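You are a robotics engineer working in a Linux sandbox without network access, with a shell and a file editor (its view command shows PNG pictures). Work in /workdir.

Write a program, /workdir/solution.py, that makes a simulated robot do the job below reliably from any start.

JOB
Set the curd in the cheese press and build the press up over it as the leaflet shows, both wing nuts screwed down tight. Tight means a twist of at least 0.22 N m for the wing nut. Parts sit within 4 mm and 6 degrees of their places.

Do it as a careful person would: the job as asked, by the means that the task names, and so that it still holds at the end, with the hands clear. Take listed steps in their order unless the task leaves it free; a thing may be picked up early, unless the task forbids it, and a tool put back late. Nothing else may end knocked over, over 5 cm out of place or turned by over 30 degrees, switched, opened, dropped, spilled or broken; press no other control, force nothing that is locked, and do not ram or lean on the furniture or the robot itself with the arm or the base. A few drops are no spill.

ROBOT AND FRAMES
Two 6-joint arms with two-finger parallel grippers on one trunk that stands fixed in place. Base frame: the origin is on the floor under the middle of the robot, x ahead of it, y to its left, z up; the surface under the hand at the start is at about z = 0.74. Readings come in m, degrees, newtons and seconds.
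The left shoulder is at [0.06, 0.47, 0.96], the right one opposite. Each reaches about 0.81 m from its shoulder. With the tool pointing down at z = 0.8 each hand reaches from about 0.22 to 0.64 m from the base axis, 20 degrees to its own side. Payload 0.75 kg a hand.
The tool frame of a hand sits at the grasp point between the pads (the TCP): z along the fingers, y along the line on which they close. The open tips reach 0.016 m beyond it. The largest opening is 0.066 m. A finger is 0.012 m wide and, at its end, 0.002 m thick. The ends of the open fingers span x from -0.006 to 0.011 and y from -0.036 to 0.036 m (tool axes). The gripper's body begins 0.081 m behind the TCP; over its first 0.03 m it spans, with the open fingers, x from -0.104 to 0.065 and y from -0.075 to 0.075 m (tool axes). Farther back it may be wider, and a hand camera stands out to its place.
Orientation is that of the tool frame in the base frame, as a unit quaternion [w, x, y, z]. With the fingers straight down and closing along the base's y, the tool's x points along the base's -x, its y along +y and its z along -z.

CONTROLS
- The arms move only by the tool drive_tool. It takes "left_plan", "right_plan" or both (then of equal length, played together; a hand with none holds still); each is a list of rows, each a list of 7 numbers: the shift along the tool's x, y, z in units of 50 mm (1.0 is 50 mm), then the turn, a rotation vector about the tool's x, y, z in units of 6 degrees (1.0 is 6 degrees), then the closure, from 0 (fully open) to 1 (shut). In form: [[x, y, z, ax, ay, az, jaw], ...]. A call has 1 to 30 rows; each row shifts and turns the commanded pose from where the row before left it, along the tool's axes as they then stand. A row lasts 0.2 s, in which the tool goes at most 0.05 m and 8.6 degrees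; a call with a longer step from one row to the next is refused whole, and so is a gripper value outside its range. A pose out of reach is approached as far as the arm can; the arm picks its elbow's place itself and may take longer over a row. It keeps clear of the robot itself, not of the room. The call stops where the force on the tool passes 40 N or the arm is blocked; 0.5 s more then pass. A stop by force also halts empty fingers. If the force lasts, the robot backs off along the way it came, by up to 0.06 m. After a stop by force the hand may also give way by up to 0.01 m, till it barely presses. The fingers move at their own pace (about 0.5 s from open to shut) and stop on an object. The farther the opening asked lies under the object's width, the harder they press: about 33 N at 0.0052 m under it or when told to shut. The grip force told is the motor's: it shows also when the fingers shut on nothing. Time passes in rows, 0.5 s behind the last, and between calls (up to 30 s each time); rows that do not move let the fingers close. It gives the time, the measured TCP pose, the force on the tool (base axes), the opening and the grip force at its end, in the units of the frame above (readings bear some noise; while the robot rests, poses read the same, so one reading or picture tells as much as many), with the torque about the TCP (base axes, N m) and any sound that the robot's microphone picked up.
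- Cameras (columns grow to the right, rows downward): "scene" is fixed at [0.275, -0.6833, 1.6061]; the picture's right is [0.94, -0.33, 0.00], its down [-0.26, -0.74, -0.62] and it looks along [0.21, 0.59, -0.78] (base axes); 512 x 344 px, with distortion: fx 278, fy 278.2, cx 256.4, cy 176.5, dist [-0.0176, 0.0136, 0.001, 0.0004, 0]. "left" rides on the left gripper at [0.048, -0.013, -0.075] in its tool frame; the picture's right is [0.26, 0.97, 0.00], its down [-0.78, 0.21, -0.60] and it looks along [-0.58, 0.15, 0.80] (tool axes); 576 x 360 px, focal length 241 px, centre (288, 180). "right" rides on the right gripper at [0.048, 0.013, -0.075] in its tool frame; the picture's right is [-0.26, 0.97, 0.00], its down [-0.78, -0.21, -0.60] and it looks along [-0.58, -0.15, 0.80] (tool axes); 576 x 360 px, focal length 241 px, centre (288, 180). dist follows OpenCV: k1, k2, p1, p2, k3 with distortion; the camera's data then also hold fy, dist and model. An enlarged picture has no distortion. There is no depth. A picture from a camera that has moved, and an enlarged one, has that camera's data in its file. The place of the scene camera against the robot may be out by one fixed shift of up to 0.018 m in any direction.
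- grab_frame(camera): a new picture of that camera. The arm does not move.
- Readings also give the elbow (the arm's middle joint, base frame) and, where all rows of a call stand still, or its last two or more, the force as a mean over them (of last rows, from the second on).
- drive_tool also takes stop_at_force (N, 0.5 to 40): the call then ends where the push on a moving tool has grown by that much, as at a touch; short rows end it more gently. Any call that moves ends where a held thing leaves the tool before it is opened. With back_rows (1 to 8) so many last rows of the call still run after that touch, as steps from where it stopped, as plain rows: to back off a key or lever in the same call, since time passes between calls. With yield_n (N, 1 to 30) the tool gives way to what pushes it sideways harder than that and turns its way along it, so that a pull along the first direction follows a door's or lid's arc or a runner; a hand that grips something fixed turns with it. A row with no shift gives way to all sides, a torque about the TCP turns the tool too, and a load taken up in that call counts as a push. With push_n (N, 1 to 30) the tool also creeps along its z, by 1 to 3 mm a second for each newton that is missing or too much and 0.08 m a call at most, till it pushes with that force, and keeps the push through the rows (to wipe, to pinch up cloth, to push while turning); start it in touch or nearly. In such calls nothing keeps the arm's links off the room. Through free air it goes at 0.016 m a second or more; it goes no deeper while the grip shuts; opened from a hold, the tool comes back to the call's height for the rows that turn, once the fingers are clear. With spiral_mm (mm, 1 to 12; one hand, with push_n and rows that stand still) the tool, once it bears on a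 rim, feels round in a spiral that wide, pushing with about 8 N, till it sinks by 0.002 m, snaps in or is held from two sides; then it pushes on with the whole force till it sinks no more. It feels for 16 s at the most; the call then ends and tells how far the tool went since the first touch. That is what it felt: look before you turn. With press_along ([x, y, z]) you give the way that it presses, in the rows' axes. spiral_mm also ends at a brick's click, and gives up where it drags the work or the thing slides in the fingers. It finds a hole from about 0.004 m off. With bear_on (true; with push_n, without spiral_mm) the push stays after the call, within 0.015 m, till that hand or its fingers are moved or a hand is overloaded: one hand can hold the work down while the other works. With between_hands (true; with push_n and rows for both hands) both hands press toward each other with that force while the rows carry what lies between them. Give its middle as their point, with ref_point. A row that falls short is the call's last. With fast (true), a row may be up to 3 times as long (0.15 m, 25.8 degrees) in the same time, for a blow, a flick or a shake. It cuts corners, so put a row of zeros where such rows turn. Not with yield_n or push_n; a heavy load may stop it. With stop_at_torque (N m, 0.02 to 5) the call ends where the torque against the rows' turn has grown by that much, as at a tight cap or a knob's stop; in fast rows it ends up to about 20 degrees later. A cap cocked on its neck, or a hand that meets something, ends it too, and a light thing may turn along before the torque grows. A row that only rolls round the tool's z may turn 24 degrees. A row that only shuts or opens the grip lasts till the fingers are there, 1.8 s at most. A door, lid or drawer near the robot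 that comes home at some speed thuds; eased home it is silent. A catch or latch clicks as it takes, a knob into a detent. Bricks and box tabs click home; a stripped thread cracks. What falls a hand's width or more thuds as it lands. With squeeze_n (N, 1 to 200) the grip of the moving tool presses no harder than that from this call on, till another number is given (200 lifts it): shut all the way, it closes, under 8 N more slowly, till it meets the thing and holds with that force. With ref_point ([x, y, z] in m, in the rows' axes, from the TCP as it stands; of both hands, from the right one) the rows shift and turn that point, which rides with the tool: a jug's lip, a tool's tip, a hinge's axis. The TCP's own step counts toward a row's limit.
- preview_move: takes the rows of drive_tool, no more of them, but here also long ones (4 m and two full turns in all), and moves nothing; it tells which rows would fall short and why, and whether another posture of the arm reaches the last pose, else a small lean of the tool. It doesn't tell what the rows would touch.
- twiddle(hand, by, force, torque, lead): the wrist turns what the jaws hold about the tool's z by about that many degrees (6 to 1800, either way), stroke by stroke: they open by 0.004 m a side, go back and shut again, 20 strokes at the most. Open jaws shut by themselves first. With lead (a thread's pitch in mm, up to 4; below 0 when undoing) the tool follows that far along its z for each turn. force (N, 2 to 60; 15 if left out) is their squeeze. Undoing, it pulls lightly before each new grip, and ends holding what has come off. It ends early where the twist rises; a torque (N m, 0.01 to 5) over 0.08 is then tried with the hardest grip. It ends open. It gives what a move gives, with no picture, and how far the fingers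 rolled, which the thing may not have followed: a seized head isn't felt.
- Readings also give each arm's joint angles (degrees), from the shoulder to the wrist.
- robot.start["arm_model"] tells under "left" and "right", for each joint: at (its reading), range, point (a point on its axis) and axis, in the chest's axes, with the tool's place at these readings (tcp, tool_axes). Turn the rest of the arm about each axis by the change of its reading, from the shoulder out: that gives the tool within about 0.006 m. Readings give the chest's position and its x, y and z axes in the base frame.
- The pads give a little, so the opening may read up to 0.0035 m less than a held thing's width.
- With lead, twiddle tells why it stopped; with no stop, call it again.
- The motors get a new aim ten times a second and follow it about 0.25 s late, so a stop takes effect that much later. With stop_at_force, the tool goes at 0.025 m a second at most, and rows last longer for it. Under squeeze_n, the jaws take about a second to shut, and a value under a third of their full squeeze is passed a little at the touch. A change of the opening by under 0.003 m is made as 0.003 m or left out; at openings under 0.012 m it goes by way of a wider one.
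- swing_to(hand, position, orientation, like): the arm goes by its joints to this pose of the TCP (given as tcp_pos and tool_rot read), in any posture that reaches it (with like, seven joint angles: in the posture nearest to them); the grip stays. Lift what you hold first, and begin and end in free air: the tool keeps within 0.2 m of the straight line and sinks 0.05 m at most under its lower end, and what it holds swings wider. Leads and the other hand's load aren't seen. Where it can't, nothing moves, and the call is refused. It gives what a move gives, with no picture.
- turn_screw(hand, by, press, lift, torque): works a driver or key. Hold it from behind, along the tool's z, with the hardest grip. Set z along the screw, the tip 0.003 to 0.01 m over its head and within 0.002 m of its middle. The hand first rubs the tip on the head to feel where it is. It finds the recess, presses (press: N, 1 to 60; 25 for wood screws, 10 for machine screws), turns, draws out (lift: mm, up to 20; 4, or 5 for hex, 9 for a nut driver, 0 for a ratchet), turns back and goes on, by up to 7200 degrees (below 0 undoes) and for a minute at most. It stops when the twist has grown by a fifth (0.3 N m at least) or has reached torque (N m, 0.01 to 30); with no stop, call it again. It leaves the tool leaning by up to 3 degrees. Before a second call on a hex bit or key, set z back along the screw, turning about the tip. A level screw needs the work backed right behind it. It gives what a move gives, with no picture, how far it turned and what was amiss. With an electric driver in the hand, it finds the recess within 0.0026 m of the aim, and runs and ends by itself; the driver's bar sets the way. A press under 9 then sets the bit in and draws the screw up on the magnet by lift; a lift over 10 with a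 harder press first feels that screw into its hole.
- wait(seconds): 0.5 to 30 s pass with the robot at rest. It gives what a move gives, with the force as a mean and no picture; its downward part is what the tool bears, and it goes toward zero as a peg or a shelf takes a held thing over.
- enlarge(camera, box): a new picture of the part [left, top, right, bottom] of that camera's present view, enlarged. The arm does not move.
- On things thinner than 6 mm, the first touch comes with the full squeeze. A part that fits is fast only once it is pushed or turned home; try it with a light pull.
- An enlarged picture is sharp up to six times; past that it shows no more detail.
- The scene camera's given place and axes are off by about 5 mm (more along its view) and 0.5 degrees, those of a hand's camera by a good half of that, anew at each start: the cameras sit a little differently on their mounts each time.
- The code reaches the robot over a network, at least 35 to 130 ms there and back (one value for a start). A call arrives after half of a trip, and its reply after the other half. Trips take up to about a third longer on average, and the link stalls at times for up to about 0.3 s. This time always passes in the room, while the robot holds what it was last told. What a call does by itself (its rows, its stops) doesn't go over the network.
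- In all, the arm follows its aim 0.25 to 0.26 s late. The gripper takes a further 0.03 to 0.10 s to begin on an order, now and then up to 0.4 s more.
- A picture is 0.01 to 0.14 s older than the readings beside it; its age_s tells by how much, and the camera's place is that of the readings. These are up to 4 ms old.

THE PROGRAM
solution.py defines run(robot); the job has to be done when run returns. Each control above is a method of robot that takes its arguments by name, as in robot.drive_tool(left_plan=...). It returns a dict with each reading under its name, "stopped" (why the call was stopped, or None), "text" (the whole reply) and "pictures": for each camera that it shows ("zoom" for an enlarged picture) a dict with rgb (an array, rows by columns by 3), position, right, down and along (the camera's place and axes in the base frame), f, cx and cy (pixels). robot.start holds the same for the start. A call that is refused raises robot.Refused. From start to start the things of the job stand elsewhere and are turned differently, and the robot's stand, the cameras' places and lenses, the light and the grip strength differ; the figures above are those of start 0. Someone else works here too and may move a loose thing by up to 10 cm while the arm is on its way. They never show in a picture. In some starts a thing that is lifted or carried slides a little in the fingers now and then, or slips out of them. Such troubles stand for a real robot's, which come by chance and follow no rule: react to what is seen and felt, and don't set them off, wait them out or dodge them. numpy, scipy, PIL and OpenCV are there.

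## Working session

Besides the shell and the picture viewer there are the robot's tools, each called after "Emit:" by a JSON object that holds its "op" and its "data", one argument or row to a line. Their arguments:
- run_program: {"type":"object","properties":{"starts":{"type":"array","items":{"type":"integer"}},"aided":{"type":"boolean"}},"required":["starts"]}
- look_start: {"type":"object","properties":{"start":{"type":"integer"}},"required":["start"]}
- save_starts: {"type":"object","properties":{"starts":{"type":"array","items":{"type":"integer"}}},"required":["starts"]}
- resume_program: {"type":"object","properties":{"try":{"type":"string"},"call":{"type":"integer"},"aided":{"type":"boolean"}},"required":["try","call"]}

Start 0 reads:
time: 0.0
left_tcp_pos: [0.2734, 0.0955, 1.0522]
left_tool_rot: [-0.006, 0.002, 1.0, 0.01]
left_force: [-0.9, -0.3, 0.6]
left_torque: [-0.04, -0.02, -0.04]
left_opening: 0.066
left_grasp_force: 0.1
left_joint angles: [60.3, 15.2, 0.0, 71.4, 0.1, 94.8, 60.1]
left_elbow: [0.1281, 0.3517, 1.234]
right_tcp_pos: [0.3189, -0.1526, 1.0328]
right_tool_rot: [-0.006, -0.001, 1.0, -0.009]
right_force: [0.3, 0.9, -0.2]
right_torque: [-0.03, -0.01, -0.02]
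right_opening: 0.066
right_grasp_force: 0.1
right_joint angles: [50.9, 10.7, 0.0, 81.4, 0.0, 89.1, 50.6]
right_elbow: [0.1319, -0.381, 1.244]
chest position: [0.0001, -0.0, 0.9601]
chest axes: [[1.0, -0.0004, 0.0], [0.0004, 1.0, 0.0], [0.0, 0.0, 1.0]]
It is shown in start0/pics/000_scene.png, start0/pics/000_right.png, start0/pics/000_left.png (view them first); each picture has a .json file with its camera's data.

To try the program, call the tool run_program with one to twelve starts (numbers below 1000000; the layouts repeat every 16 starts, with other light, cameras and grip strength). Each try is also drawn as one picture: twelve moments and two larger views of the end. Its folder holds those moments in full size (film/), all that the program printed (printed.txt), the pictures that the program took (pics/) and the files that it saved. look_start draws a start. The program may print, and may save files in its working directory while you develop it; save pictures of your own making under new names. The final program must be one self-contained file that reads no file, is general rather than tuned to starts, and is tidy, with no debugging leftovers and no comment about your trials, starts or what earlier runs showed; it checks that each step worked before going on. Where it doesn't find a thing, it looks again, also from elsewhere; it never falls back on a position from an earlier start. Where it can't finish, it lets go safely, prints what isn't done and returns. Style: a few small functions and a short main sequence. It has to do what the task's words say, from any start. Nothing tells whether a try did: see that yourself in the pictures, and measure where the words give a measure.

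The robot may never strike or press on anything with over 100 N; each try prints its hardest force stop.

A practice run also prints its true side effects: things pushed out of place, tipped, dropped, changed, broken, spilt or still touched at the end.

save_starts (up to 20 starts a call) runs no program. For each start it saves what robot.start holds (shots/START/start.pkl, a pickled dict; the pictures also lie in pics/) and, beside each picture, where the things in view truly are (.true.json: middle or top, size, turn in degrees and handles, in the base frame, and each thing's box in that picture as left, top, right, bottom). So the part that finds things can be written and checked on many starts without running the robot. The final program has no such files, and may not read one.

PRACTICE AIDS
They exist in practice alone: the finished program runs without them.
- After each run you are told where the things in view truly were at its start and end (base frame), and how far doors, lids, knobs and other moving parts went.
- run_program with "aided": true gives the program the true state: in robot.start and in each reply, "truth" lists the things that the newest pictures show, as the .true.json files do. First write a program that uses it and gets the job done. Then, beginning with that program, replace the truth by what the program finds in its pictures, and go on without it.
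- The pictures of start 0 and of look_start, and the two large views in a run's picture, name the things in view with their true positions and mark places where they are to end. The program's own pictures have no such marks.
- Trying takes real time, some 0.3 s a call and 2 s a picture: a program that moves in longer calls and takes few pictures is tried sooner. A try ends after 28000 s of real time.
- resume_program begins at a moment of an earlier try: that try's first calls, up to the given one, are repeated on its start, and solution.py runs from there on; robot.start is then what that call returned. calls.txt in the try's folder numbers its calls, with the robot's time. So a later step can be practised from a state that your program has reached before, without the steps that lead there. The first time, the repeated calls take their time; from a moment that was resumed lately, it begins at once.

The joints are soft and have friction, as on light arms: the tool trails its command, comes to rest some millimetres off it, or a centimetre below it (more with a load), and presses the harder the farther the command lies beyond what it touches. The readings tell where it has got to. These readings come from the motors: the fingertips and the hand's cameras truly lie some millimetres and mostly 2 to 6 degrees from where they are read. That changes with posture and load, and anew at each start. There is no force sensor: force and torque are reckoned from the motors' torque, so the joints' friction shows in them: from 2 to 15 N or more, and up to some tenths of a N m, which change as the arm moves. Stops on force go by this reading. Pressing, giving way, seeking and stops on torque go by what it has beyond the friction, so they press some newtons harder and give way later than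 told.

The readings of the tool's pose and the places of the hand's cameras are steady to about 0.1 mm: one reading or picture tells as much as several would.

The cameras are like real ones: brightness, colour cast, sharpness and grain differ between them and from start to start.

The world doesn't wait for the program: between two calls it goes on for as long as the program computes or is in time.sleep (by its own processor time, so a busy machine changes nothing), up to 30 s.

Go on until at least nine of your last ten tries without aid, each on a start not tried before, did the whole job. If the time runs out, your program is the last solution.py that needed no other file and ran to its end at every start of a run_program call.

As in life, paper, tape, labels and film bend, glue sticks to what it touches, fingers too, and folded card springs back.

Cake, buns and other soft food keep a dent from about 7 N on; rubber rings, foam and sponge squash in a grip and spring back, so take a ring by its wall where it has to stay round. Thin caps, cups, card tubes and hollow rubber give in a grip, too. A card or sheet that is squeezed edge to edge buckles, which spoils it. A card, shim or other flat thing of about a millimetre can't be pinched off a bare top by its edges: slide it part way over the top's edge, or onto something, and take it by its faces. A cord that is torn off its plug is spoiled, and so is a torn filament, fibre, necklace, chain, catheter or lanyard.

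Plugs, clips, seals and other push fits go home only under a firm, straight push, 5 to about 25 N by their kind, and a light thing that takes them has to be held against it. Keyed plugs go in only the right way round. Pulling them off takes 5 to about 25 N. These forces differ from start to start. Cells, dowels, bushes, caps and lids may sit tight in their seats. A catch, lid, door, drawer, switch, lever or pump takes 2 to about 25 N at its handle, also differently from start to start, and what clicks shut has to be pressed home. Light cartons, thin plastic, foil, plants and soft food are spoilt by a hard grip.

```bash
cd /workdir; ls -laR . | head -50; cat start0/pics/*.json; nproc; free -g; python3 -V; pip list 2>/dev/null
```

```text
.:
total 16
drwxr-xr-x  4 agent agent 4096 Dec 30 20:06 .
drwxr-xr-x 22 root  root  4096 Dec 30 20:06 ..
drwxr-xr-x  2 agent agent 4096 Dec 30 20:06 pics
drwxr-xr-x  3 agent agent 4096 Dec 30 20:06 start0

./pics:
total 8
drwxr-xr-x 2 agent agent 4096 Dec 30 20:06 .
drwxr-xr-x 4 agent agent 4096 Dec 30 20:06 ..

./start0:
total 12
drwxr-xr-x 3 agent agent 4096 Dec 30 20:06 .
drwxr-xr-x 4 agent agent 4096 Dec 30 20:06 ..
drwxr-xr-x 2 agent agent 4096 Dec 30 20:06 pics

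./start0/pics:
total 916
drwxr-xr-x 2 agent agent   4096 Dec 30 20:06 .
drwxr-xr-x 3 agent agent   4096 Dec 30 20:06 ..
-rw-r--r-- 1 agent agent    198 Jan  1  1970 000_left.json
-rw-r--r-- 1 agent agent 276042 Jan  1  1970 000_left.png
-rw-r--r-- 1 agent agent    199 Jan  1  1970 000_right.json
-rw-r--r-- 1 agent agent 326833 Jan  1  1970 000_right.png
-rw-r--r-- 1 agent agent    275 Jan  1  1970 000_scene.json
-rw-r--r-- 1 agent agent 308063 Jan  1  1970 000_scene.png
{"position": [0.2258, 0.0815, 1.1268], "right": [-0.2531, 0.9673, 0.0197], "down": [0.7831, 0.1928, 0.5913], "along": [0.5681, 0.1651, -0.8062], "f": 241.3, "cx": 288.0, "cy": 180.0, "age_s": 0.076}{"position": [0.2715, -0.138, 1.107], "right": [0.2521, 0.9675, -0.0216], "down": [0.7838, -0.1911, 0.5909], "along": [0.5675, -0.1659, -0.8065], "f": 241.3, "cx": 288.0, "cy": 180.0, "age_s": 0.093}{"position": [0.275, -0.6833, 1.6061], "right": [0.9429, -0.3332, 0.0], "down": [-0.2607, -0.7378, -0.6227], "along": [0.2075, 0.5871, -0.7825], "f": 278.0, "cx": 256.4, "cy": 176.5, "fy": 278.2, "dist": [-0.0176, 0.0136, 0.001, 0.0004, 0], "model": "radial", "age_s": 0.086}2
               total        used        free      shared  buff/cache   available
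Mem:               3           0           3           0           0           3
Swap:              0           0           0
Python 3.13.15
```

View /workdir/start0/pics/000_scene.png

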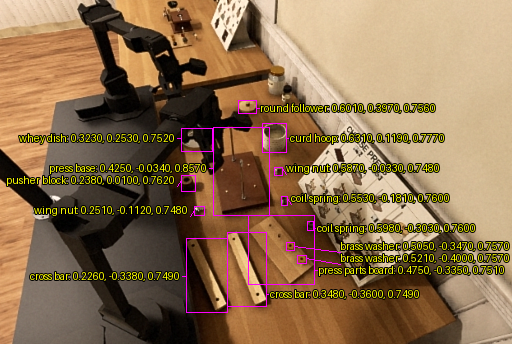

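View /workdir/start0/pics/000_right.png

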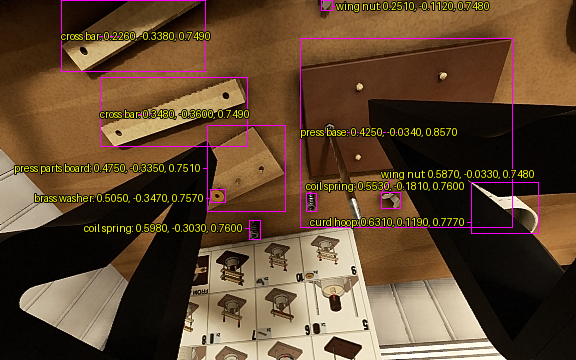

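View /workdir/start0/pics/000_left.png

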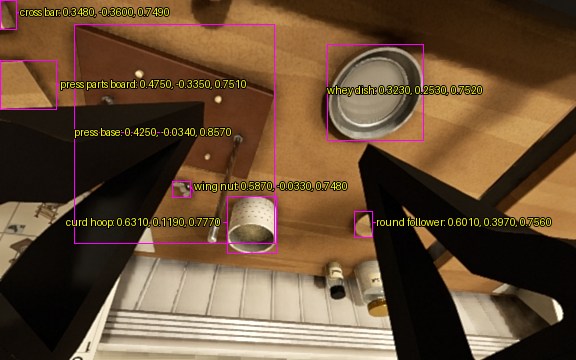

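Emit:
{"op": "save_starts", "data": {
  "starts": [0,1,2,3,4,5,6,7,8,9,10,11,12,13,14,15]
}}

```text
shots/0: start.pkl, pics/000_scene.true.json, pics/000_right.true.json, pics/000_left.true.json
shots/1: start.pkl, pics/000_scene.true.json, pics/000_right.true.json, pics/000_left.true.json
shots/2: start.pkl, pics/000_scene.true.json, pics/000_right.true.json, pics/000_left.true.json
shots/3: start.pkl, pics/000_scene.true.json, pics/000_right.true.json, pics/000_left.true.json
shots/4: start.pkl, pics/000_scene.true.json, pics/000_right.true.json, pics/000_left.true.json
shots/5: start.pkl, pics/000_scene.true.json, pics/000_right.true.json, pics/000_left.true.json
shots/6: start.pkl, pics/000_scene.true.json, pics/000_right.true.json, pics/000_left.true.json
shots/7: start.pkl, pics/000_scene.true.json, pics/000_right.true.json, pics/000_left.true.json
shots/8: start.pkl, pics/000_scene.true.json, pics/000_right.true.json, pics/000_left.true.json
shots/9: start.pkl, pics/000_scene.true.json, pics/000_right.true.json, pics/000_left.true.json
shots/10: start.pkl, pics/000_scene.true.json, pics/000_right.true.json, pics/000_left.true.json
shots/11: start.pkl, pics/000_scene.true.json, pics/000_right.true.json, pics/000_left.true.json
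shots/12: start.pkl, pics/000_scene.true.json, pics/000_right.true.json, pics/000_left.true.json
shots/13: start.pkl, pics/000_scene.true.json, pics/000_right.true.json, pics/000_left.true.json
shots/14: start.pkl, pics/000_scene.true.json, pics/000_right.true.json, pics/000_left.true.json
shots/15: start.pkl, pics/000_scene.true.json, pics/000_right.true.json, pics/000_left.true.json
```

```bash
cd /workdir; ls -R shots | head -30; cat shots/0/pics/*.true.json; python3 -c "
import pickle
d=pickle.load(open('shots/0/start.pkl','rb'))
for k,v in d.items():
    if k!='pictures': print(k, repr(v))
    else:
        for c,p in v.items(): print(c,{a:(b if a!='rgb' else b.shape) for a,b in p.items()})
"; python3 -c "
import cv2, scipy, numpy, PIL
print(cv2.__version__, scipy.__version__, numpy.__version__, PIL.__version__)"; python3 -c "help('modules')" 2>/dev/null | tail -80; which gcc g++ cc clang
```

```text
shots:
0
1
10
11
12
13
14
15
2
3
4
5
6
7
8
9

shots/0:
pics
start.pkl

shots/0/pics:
000_left.json
000_left.png
000_left.true.json
000_right.json
000_right.png
000_right.true.json
000_scene.json
{"time_s": 0.0, "things": [{"name": "press base", "centre": [0.425, -0.034, 0.857], "size": [0.26, 0.17, 0.233], "yaw": -95.0, "tilt": 0, "foot_top_z": [0.74, 0.973], "box": [74, 24, 274, 243]}, {"name": "whey dish", "centre": [0.323, 0.253, 0.752], "size": [0.14, 0.14, 0.024], "yaw": 163.0, "tilt": 0, "foot_top_z": [0.74, 0.764], "box": [327, 44, 423, 140]}, {"name": "curd hoop", "centre": [0.631, 0.119, 0.777], "size": [0.098, 0.098, 0.075], "yaw": -166.0, "tilt": 0, "foot_top_z": [0.74, 0.815], "box": [227, 196, 276, 253]}, {"name": "round follower", "centre": [0.601, 0.397, 0.756], "size": [0.089, 0.089, 0.032], "yaw": 79.0, "tilt": 0, "foot_top_z": [0.74, 0.772], "box": [354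, 211, 372, 237]}, {"name": "pusher block", "centre": [0.238, 0.01, 0.762], "size": [0.044, 0.042, 0.045], "yaw": -37.0, "tilt": 0, "foot_top_z": [0.74, 0.785]}, {"name": "cross bar", "centre": [0.226, -0.338, 0.749], "size": [0.236, 0.034, 0.018], "yaw": -80.0, "tilt": 0, "foot_top_z": [0.74, 0.758]}, {"name": "coil spring", "centre": [0.553, -0.181, 0.76], "size": [0.018, 0.018, 0.04], "yaw": -81.0, "tilt": 0, "foot_top_z": [0.74, 0.78]}, {"name": "coil spring", "centre": [0.598, -0.303, 0.76], "size": [0.018, 0.018, 0.04], "yaw": -8.0, "tilt": 0, "foot_top_z": [0.74, 0.78]}, {"name": "cross bar", "centre": [0.348, -0.36, 0.749], "size": [0.236, 0.034, 0.018], "yaw": -85.0, "tilt": 0, "foot_top_z": [0.74, 0.758], "box": [0, 0, 16, 29]}, {"name": "brass washer", "centre": [0.505, -0.347, 0.757], "size": [0.026, 0.026, 0.003], "yaw": -73.0, "tilt": 0, "foot_top_z": [0.756, 0.759]}, {"name": "brass washer", "centre": [0.521, -0.4, 0.757], "size": [0.026, 0.026, 0.003], "yaw": -73.0, "tilt": 0, "foot_top_z": [0.756, 0.759]}, {"name": "wing nut", "centre": [0.587, -0.033, 0.748], "size": [0.041, 0.017, 0.021], "yaw": 37.0, "tilt": 90, "foot_top_z": [0.74, 0.757], "box": [172, 181, 190, 197]}, {"name": "wing nut", "centre": [0.251, -0.112, 0.748], "size": [0.041, 0.017, 0.021], "yaw": 26.0, "tilt": 90, "foot_top_z": [0.74, 0.757]}, {"name": "press parts board", "centre": [0.475, -0.335, 0.751], "size": [0.22, 0.1, 0.022], "yaw": -73.0, "tilt": 0, "foot_top_z": [0.74, 0.762], "box": [0, 60, 56, 109]}]}{"time_s": 0.0, "things": [{"name": "press base", "centre": [0.425, -0.034, 0.857], "size": [0.26, 0.17, 0.233], "yaw": -95.0, "tilt": 0, "foot_top_z": [0.74, 0.973], "box": [300, 38, 512, 227]}, {"name": "whey dish", "centre": [0.323, 0.253, 0.752], "size": [0.14, 0.14, 0.024],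 "yaw": 163.0, "tilt": 0, "foot_top_z": [0.74, 0.764]}, {"name": "curd hoop", "centre": [0.631, 0.119, 0.777], "size": [0.098, 0.098, 0.075], "yaw": -166.0, "tilt": 0, "foot_top_z": [0.74, 0.815], "box": [471, 182, 538, 233]}, {"name": "round follower", "centre": [0.601, 0.397, 0.756], "size": [0.089, 0.089, 0.032], "yaw": 79.0, "tilt": 0, "foot_top_z": [0.74, 0.772]}, {"name": "pusher block", "centre": [0.238, 0.01, 0.762], "size": [0.044, 0.042, 0.045], "yaw": -37.0, "tilt": 0, "foot_top_z": [0.74, 0.785]}, {"name": "cross bar", "centre": [0.226, -0.338, 0.749], "size": [0.236, 0.034, 0.018], "yaw": -80.0, "tilt": 0, "foot_top_z": [0.74, 0.758], "box": [61, 0, 205, 71]}, {"name": "coil spring", "centre": [0.553, -0.181, 0.76], "size": [0.018, 0.018, 0.04], "yaw": -81.0, "tilt": 0, "foot_top_z": [0.74, 0.78], "box": [306, 193, 316, 211]}, {"name": "coil spring", "centre": [0.598, -0.303, 0.76], "size": [0.018, 0.018, 0.04], "yaw": -8.0, "tilt": 0, "foot_top_z": [0.74, 0.78], "box": [249, 220, 260, 239]}, {"name": "cross bar", "centre": [0.348, -0.36, 0.749], "size": [0.236, 0.034, 0.018], "yaw": -85.0, "tilt": 0, "foot_top_z": [0.74, 0.758], "box": [100, 77, 247, 146]}, {"name": "brass washer", "centre": [0.505, -0.347, 0.757], "size": [0.026, 0.026, 0.003], "yaw": -73.0, "tilt": 0, "foot_top_z": [0.756, 0.759], "box": [210, 189, 225, 202]}, {"name": "brass washer", "centre": [0.521, -0.4, 0.757], "size": [0.026, 0.026, 0.003], "yaw": -73.0, "tilt": 0, "foot_top_z": [0.756, 0.759]}, {"name": "wing nut", "centre": [0.587, -0.033, 0.748], "size": [0.041, 0.017, 0.021], "yaw": 37.0, "tilt": 90, "foot_top_z": [0.74, 0.757], "box": [381, 192, 400, 208]}, {"name": "wing nut", "centre": [0.251, -0.112, 0.748], "size": [0.041, 0.017, 0.021], "yaw": 26.0, "tilt": 90, "foot_top_z":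 [0.74, 0.757], "box": [321, 0, 332, 10]}, {"name": "press parts board", "centre": [0.475, -0.335, 0.751], "size": [0.22, 0.1, 0.022], "yaw": -73.0, "tilt": 0, "foot_top_z": [0.74, 0.762], "box": [207, 125, 285, 211]}]}{"time_s": 0.0, "things": [{"name": "press base", "centre": [0.425, -0.034, 0.857], "size": [0.26, 0.17, 0.233], "yaw": -95.0, "tilt": 0, "foot_top_z": [0.74, 0.973], "box": [213, 127, 269, 215]}, {"name": "whey dish", "centre": [0.323, 0.253, 0.752], "size": [0.14, 0.14, 0.024], "yaw": 163.0, "tilt": 0, "foot_top_z": [0.74, 0.764], "box": [181, 128, 212, 151]}, {"name": "curd hoop", "centre": [0.631, 0.119, 0.777], "size": [0.098, 0.098, 0.075], "yaw": -166.0, "tilt": 0, "foot_top_z": [0.74, 0.815], "box": [262, 123, 286, 152]}, {"name": "round follower", "centre": [0.601, 0.397, 0.756], "size": [0.089, 0.089, 0.032], "yaw": 79.0, "tilt": 0, "foot_top_z": [0.74, 0.772], "box": [238, 100, 256, 113]}, {"name": "pusher block", "centre": [0.238, 0.01, 0.762], "size": [0.044, 0.042, 0.045], "yaw": -37.0, "tilt": 0, "foot_top_z": [0.74, 0.785], "box": [181, 175, 195, 191]}, {"name": "cross bar", "centre": [0.226, -0.338, 0.749], "size": [0.236, 0.034, 0.018], "yaw": -80.0, "tilt": 0, "foot_top_z": [0.74, 0.758], "box": [186, 238, 227, 312]}, {"name": "coil spring", "centre": [0.553, -0.181, 0.76], "size": [0.018, 0.018, 0.04], "yaw": -81.0, "tilt": 0, "foot_top_z": [0.74, 0.78], "box": [281, 196, 287, 205]}, {"name": "coil spring", "centre": [0.598, -0.303, 0.76], "size": [0.018, 0.018, 0.04], "yaw": -8.0, "tilt": 0, "foot_top_z": [0.74, 0.78], "box": [307, 221, 313, 230]}, {"name": "cross bar", "centre": [0.348, -0.36, 0.749], "size": [0.236, 0.034, 0.018], "yaw": -85.0, "tilt": 0, "foot_top_z": [0.74, 0.758], "box": [227, 232, 266, 306]}, {"name": "brass washer",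 "centre": [0.505, -0.347, 0.757], "size": [0.026, 0.026, 0.003], "yaw": -73.0, "tilt": 0, "foot_top_z": [0.756, 0.759], "box": [286, 242, 294, 250]}, {"name": "brass washer", "centre": [0.521, -0.4, 0.757], "size": [0.026, 0.026, 0.003], "yaw": -73.0, "tilt": 0, "foot_top_z": [0.756, 0.759], "box": [297, 255, 306, 263]}, {"name": "wing nut", "centre": [0.587, -0.033, 0.748], "size": [0.041, 0.017, 0.021], "yaw": 37.0, "tilt": 90, "foot_top_z": [0.74, 0.757], "box": [274, 167, 282, 175]}, {"name": "wing nut", "centre": [0.251, -0.112, 0.748], "size": [0.041, 0.017, 0.021], "yaw": 26.0, "tilt": 90, "foot_top_z": [0.74, 0.757], "box": [194, 206, 204, 215]}, {"name": "press parts board", "centre": [0.475, -0.335, 0.751], "size": [0.22, 0.1, 0.022], "yaw": -73.0, "tilt": 0, "foot_top_z": [0.74, 0.762], "box": [248, 215, 314, 284]}]}stopped None
text 'time: 0.0\nleft_tcp_pos: [0.2734, 0.0955, 1.0522]\nleft_tool_rot: [-0.006, 0.002, 1.0, 0.01]\nleft_force: [-0.9, -0.3, 0.6]\nleft_torque: [-0.04, -0.02, -0.04]\nleft_opening: 0.066\nleft_grasp_force: 0.1\nleft_joint angles: [60.3, 15.2, 0.0, 71.4, 0.1, 94.8, 60.1]\nleft_elbow: [0.1281, 0.3517, 1.234]\nright_tcp_pos: [0.3189, -0.1526, 1.0328]\nright_tool_rot: [-0.006, -0.001, 1.0, -0.009]\nright_force: [0.3, 0.9, -0.2]\nright_torque: [-0.03, -0.01, -0.02]\nright_opening: 0.066\nright_grasp_force: 0.1\nright_joint angles: [50.9, 10.7, 0.0, 81.4, 0.0, 89.1, 50.6]\nright_elbow: [0.1319, -0.381, 1.244]\nchest position: [0.0001, -0.0, 0.9601]\nchest axes: [[1.0, -0.0004, 0.0], [0.0004, 1.0, 0.0], [0.0, 0.0, 1.0]]'
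time 0.0
left_tcp_pos [0.2734, 0.0955, 1.0522]
left_tool_rot [-0.006, 0.002, 1.0, 0.01]
left_force [-0.9, -0.3, 0.6]
left_torque [-0.04, -0.02, -0.04]
left_opening 0.066
left_grasp_force 0.1
left_joint angles [60.3, 15.2, 0.0, 71.4, 0.1, 94.8, 60.1]
left_elbow [0.1281, 0.3517, 1.234]
right_tcp_pos [0.3189, -0.1526, 1.0328]
right_tool_rot [-0.006, -0.001, 1.0, -0.009]
right_force [0.3, 0.9, -0.2]
right_torque [-0.03, -0.01, -0.02]
right_opening 0.066
right_grasp_force 0.1
right_joint angles [50.9, 10.7, 0.0, 81.4, 0.0, 89.1, 50.6]
right_elbow [0.1319, -0.381, 1.244]
chest position [0.0001, -0.0, 0.9601]
chest axes [[1.0, -0.0004, 0.0], [0.0004, 1.0, 0.0], [0.0, 0.0, 1.0]]
scene {'position': array([ 0.275 , -0.6833,  1.6061]), 'right': array([ 0.9429, -0.3332,  0.    ]), 'down': array([-0.2607, -0.7378, -0.6227]), 'along': array([ 0.2075,  0.5871, -0.7825]), 'f': 278.0, 'cx': 256.4, 'cy': 176.5, 'fy': 278.2, 'dist': array([-0.0176,  0.0136,  0.001 ,  0.0004,  0.    ]), 'model': 'radial', 'age_s': 0.086, 'rgb': (344, 512, 3)}
right {'position': array([ 0.2715, -0.138 ,  1.107 ]), 'right': array([ 0.2521,  0.9675, -0.0216]), 'down': array([ 0.7838, -0.1911,  0.5909]), 'along': array([ 0.5675, -0.1659, -0.8065]), 'f': 241.3, 'cx': 288.0, 'cy': 180.0, 'age_s': 0.093, 'rgb': (360, 576, 3)}
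left {'position': array([0.2258, 0.0815, 1.1268]), 'right': array([-0.2531,  0.9673,  0.0197]), 'down': array([0.7831, 0.1928, 0.5913]), 'along': array([ 0.5681,  0.1651, -0.8062]), 'f': 241.3, 'cx': 288.0, 'cy': 180.0, 'age_s': 0.076, 'rgb': (360, 576, 3)}
arm_model {'left': {'at': [60.32, 15.18, 0.0, 71.37, 0.05, 94.76, 60.07], 'range': [[-175.0, 175.0], [-104.0, 70.0], [0.0, 0.0], [2.0, 178.0], [-175.0, 175.0], [-105.0, 126.0], [-175.0, 175.0]], 'point': [[0.06, 0.47, -0.0481], [0.06, 0.47, 0.0], [0.06, 0.47, 0.0], [0.1274, 0.3518, 0.2739], [0.2262, 0.1784, 0.286], [0.2757, 0.0917, 0.292], [0.2744, 0.0937, 0.1873]], 'axis': [[0.0, 0.0, -1.0], [0.8688, 0.4952, 0.0], [0.0, 0.0, 0.0], [0.8688, 0.4952, 0.0], [-0.4943, 0.8672, -0.0602], [0.8688, 0.4952, -0.0009], [0.0121, -0.0194, 0.9997]], 'slides': [False, False, False, False, False, False, False], 'tcp': [0.2733, 0.0955, 0.0923], 'tool_axes': [[-0.9999, 0.0035, 0.0114], [0.0037, 0.9998, 0.0193], [-0.0113, 0.0194, -0.9997]]}, 'right': {'at': [50.86, 10.7, 0.0, 81.41, -0.04, 89.12, 50.65], 'range': [[-175.0, 175.0], [-104.0, 70.0], [0.0, 0.0], [2.0, 178.0], [-175.0, 175.0], [-105.0, 126.0], [-175.0, 175.0]], 'point': [[0.06, -0.47, -0.048], [0.06, -0.47, 0.0], [0.06, -0.47, 0.0], [0.1321, -0.3814, 0.2837], [0.2583, -0.2264, 0.2763], [0.3214, -0.1489, 0.2726], [0.32, -0.1507, 0.1679]], 'axis': [[0.0, 0.0, 1.0], [-0.7756, 0.6312, 0.0], [0.0, 0.0, 0.0], [-0.7756, 0.6312, 0.0], [0.6308, 0.7751, -0.0369], [-0.7756, 0.6312, -0.0007], [-0.013, -0.0171, -0.9998]], 'slides': [False, False, False, False, False, False, False], 'tcp': [0.3188, -0.1523, 0.0729], 'tool_axes': [[-0.9999, -0.0028, 0.0122], [-0.003, 0.9998, -0.0171], [-0.0122, -0.0171, -0.9998]]}}
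4.12.0 1.16.1 2.3.5 12.3.0
__future__          _string             fileinput           resource
__hello__           _strptime           fnmatch             rlcompleter
__phello__          _struct             fractions           robot_link
_abc                _suggestions        fsspec              runpy
_aix_support        _symtable           ftplib              sched
_android_support    _sysconfig          functools           scipy
_apple_support      _sysconfigdata__linux_x86_64-linux-gnu gc                  secrets
_ast                _testbuffer         genericpath         select
_asyncio            _testcapi           getopt              selectors
_bisect             _testclinic         getpass             shelve
_blake2             _testclinic_limited gettext             shlex
_bz2                _testexternalinspection glfw                shutil
_codecs             _testimportmultiple glob                signal
_codecs_cn          _testinternalcapi   graphlib            site
_codecs_hk          _testlimitedcapi    grp                 smtplib
_codecs_iso2022     _testmultiphase     gzip                socket
_codecs_jp          _testsinglephase    hashlib             socketserver
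_codecs_kr          _thread             heapq               sqlite3
_codecs_tw          _threading_local    hmac                sre_compile
_collections        _tokenize           html                sre_constants
_collections_abc    _tracemalloc        http                sre_parse
_colorize           _typing             idlelib             ssl
_compat_pickle      _uuid               imaplib             stat
_compression        _warnings           importlib           statistics
_contextvars        _weakref            importlib_resources string
_csv                _weakrefset         inspect             stringprep
_ctypes             _xxtestfuzz         io                  struct
_ctypes_test        _zoneinfo           ipaddress           subprocess
_curses             abc                 itertools           symtable
_curses_panel       absl                json                sys
_datetime           antigravity         keyword             sysconfig
_dbm                argparse            linecache           syslog
_decimal            array               locale              tabnanny
_elementtree        ast                 logging             tarfile
_functools          asyncio             lzma                tempfile
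_gdbm               atexit              mailbox             termios
_hashlib            base64              marshal             test
_heapq              bdb                 math                textwrap
_imp                binascii            mimetypes           this
_interpchannels     bisect              mmap                threading
_interpqueues       builtins            modulefinder        time
_interpreters       bz2                 mujoco              timeit
_io                 cProfile            multiprocessing     tkinter
_ios_support        calendar            netrc               token
_json               cmath               ntpath              tokenize
_locale             cmd                 nturl2path          tomllib
_lsprof             code                numbers             trace
_lzma               codecs              numpy               traceback
_markupbase         codeop              opcode              tracemalloc
_md5                collections         operator            tty
_multibytecodec     colorsys            optparse            turtle
_multiprocessing    compileall          os                  turtledemo
_opcode             concurrent          pathlib             types
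_opcode_metadata    configparser        pdb                 typing
_operator           contextlib          pickle              typing_extensions
_osx_support        contextvars         pickletools         unicodedata
_pickle             copy                pkgutil             unittest
_posixshmem         copyreg             platform            urllib
_posixsubprocess    csv                 plistlib            uuid
_py_abc             ctypes              poplib              venv
_pydatetime         curses              posix               warnings
_pydecimal          cv2                 posixpath           wave
_pyio               dataclasses         pprint              weakref
_pylong             datetime            profile             webbrowser
_pyrepl             dbm                 pstats              wsgiref
_queue              decimal             pty                 xml
_random             difflib             pwd                 xmlrpc
_sha1               dis                 py_compile          xxlimited
_sha2               doctest             pyclbr              xxlimited_35
_sha3               email               pydoc               xxsubtype
_signal             encodings           pydoc_data          zipapp
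_sitebuiltins       ensurepip           pyexpat             zipfile
_socket             enum                queue               zipimport
_sqlite3            errno               quopri              zipp
_sre                etils               random              zlib
_ssl                faulthandler        re                  zoneinfo

Enter any module name to get more help.  Or, type "modules spam" to search
for modules whose name or summary contain the string "spam".
which: no gcc in (/usr/local/sbin:/usr/local/bin:/usr/sbin:/usr/bin:/sbin:/bin)
which: no g++ in (/usr/local/sbin:/usr/local/bin:/usr/sbin:/usr/bin:/sbin:/bin)
which: no cc in (/usr/local/sbin:/usr/local/bin:/usr/sbin:/usr/bin:/sbin:/bin)
which: no clang in (/usr/local/sbin:/usr/local/bin:/usr/sbin:/usr/bin:/sbin:/bin)
```

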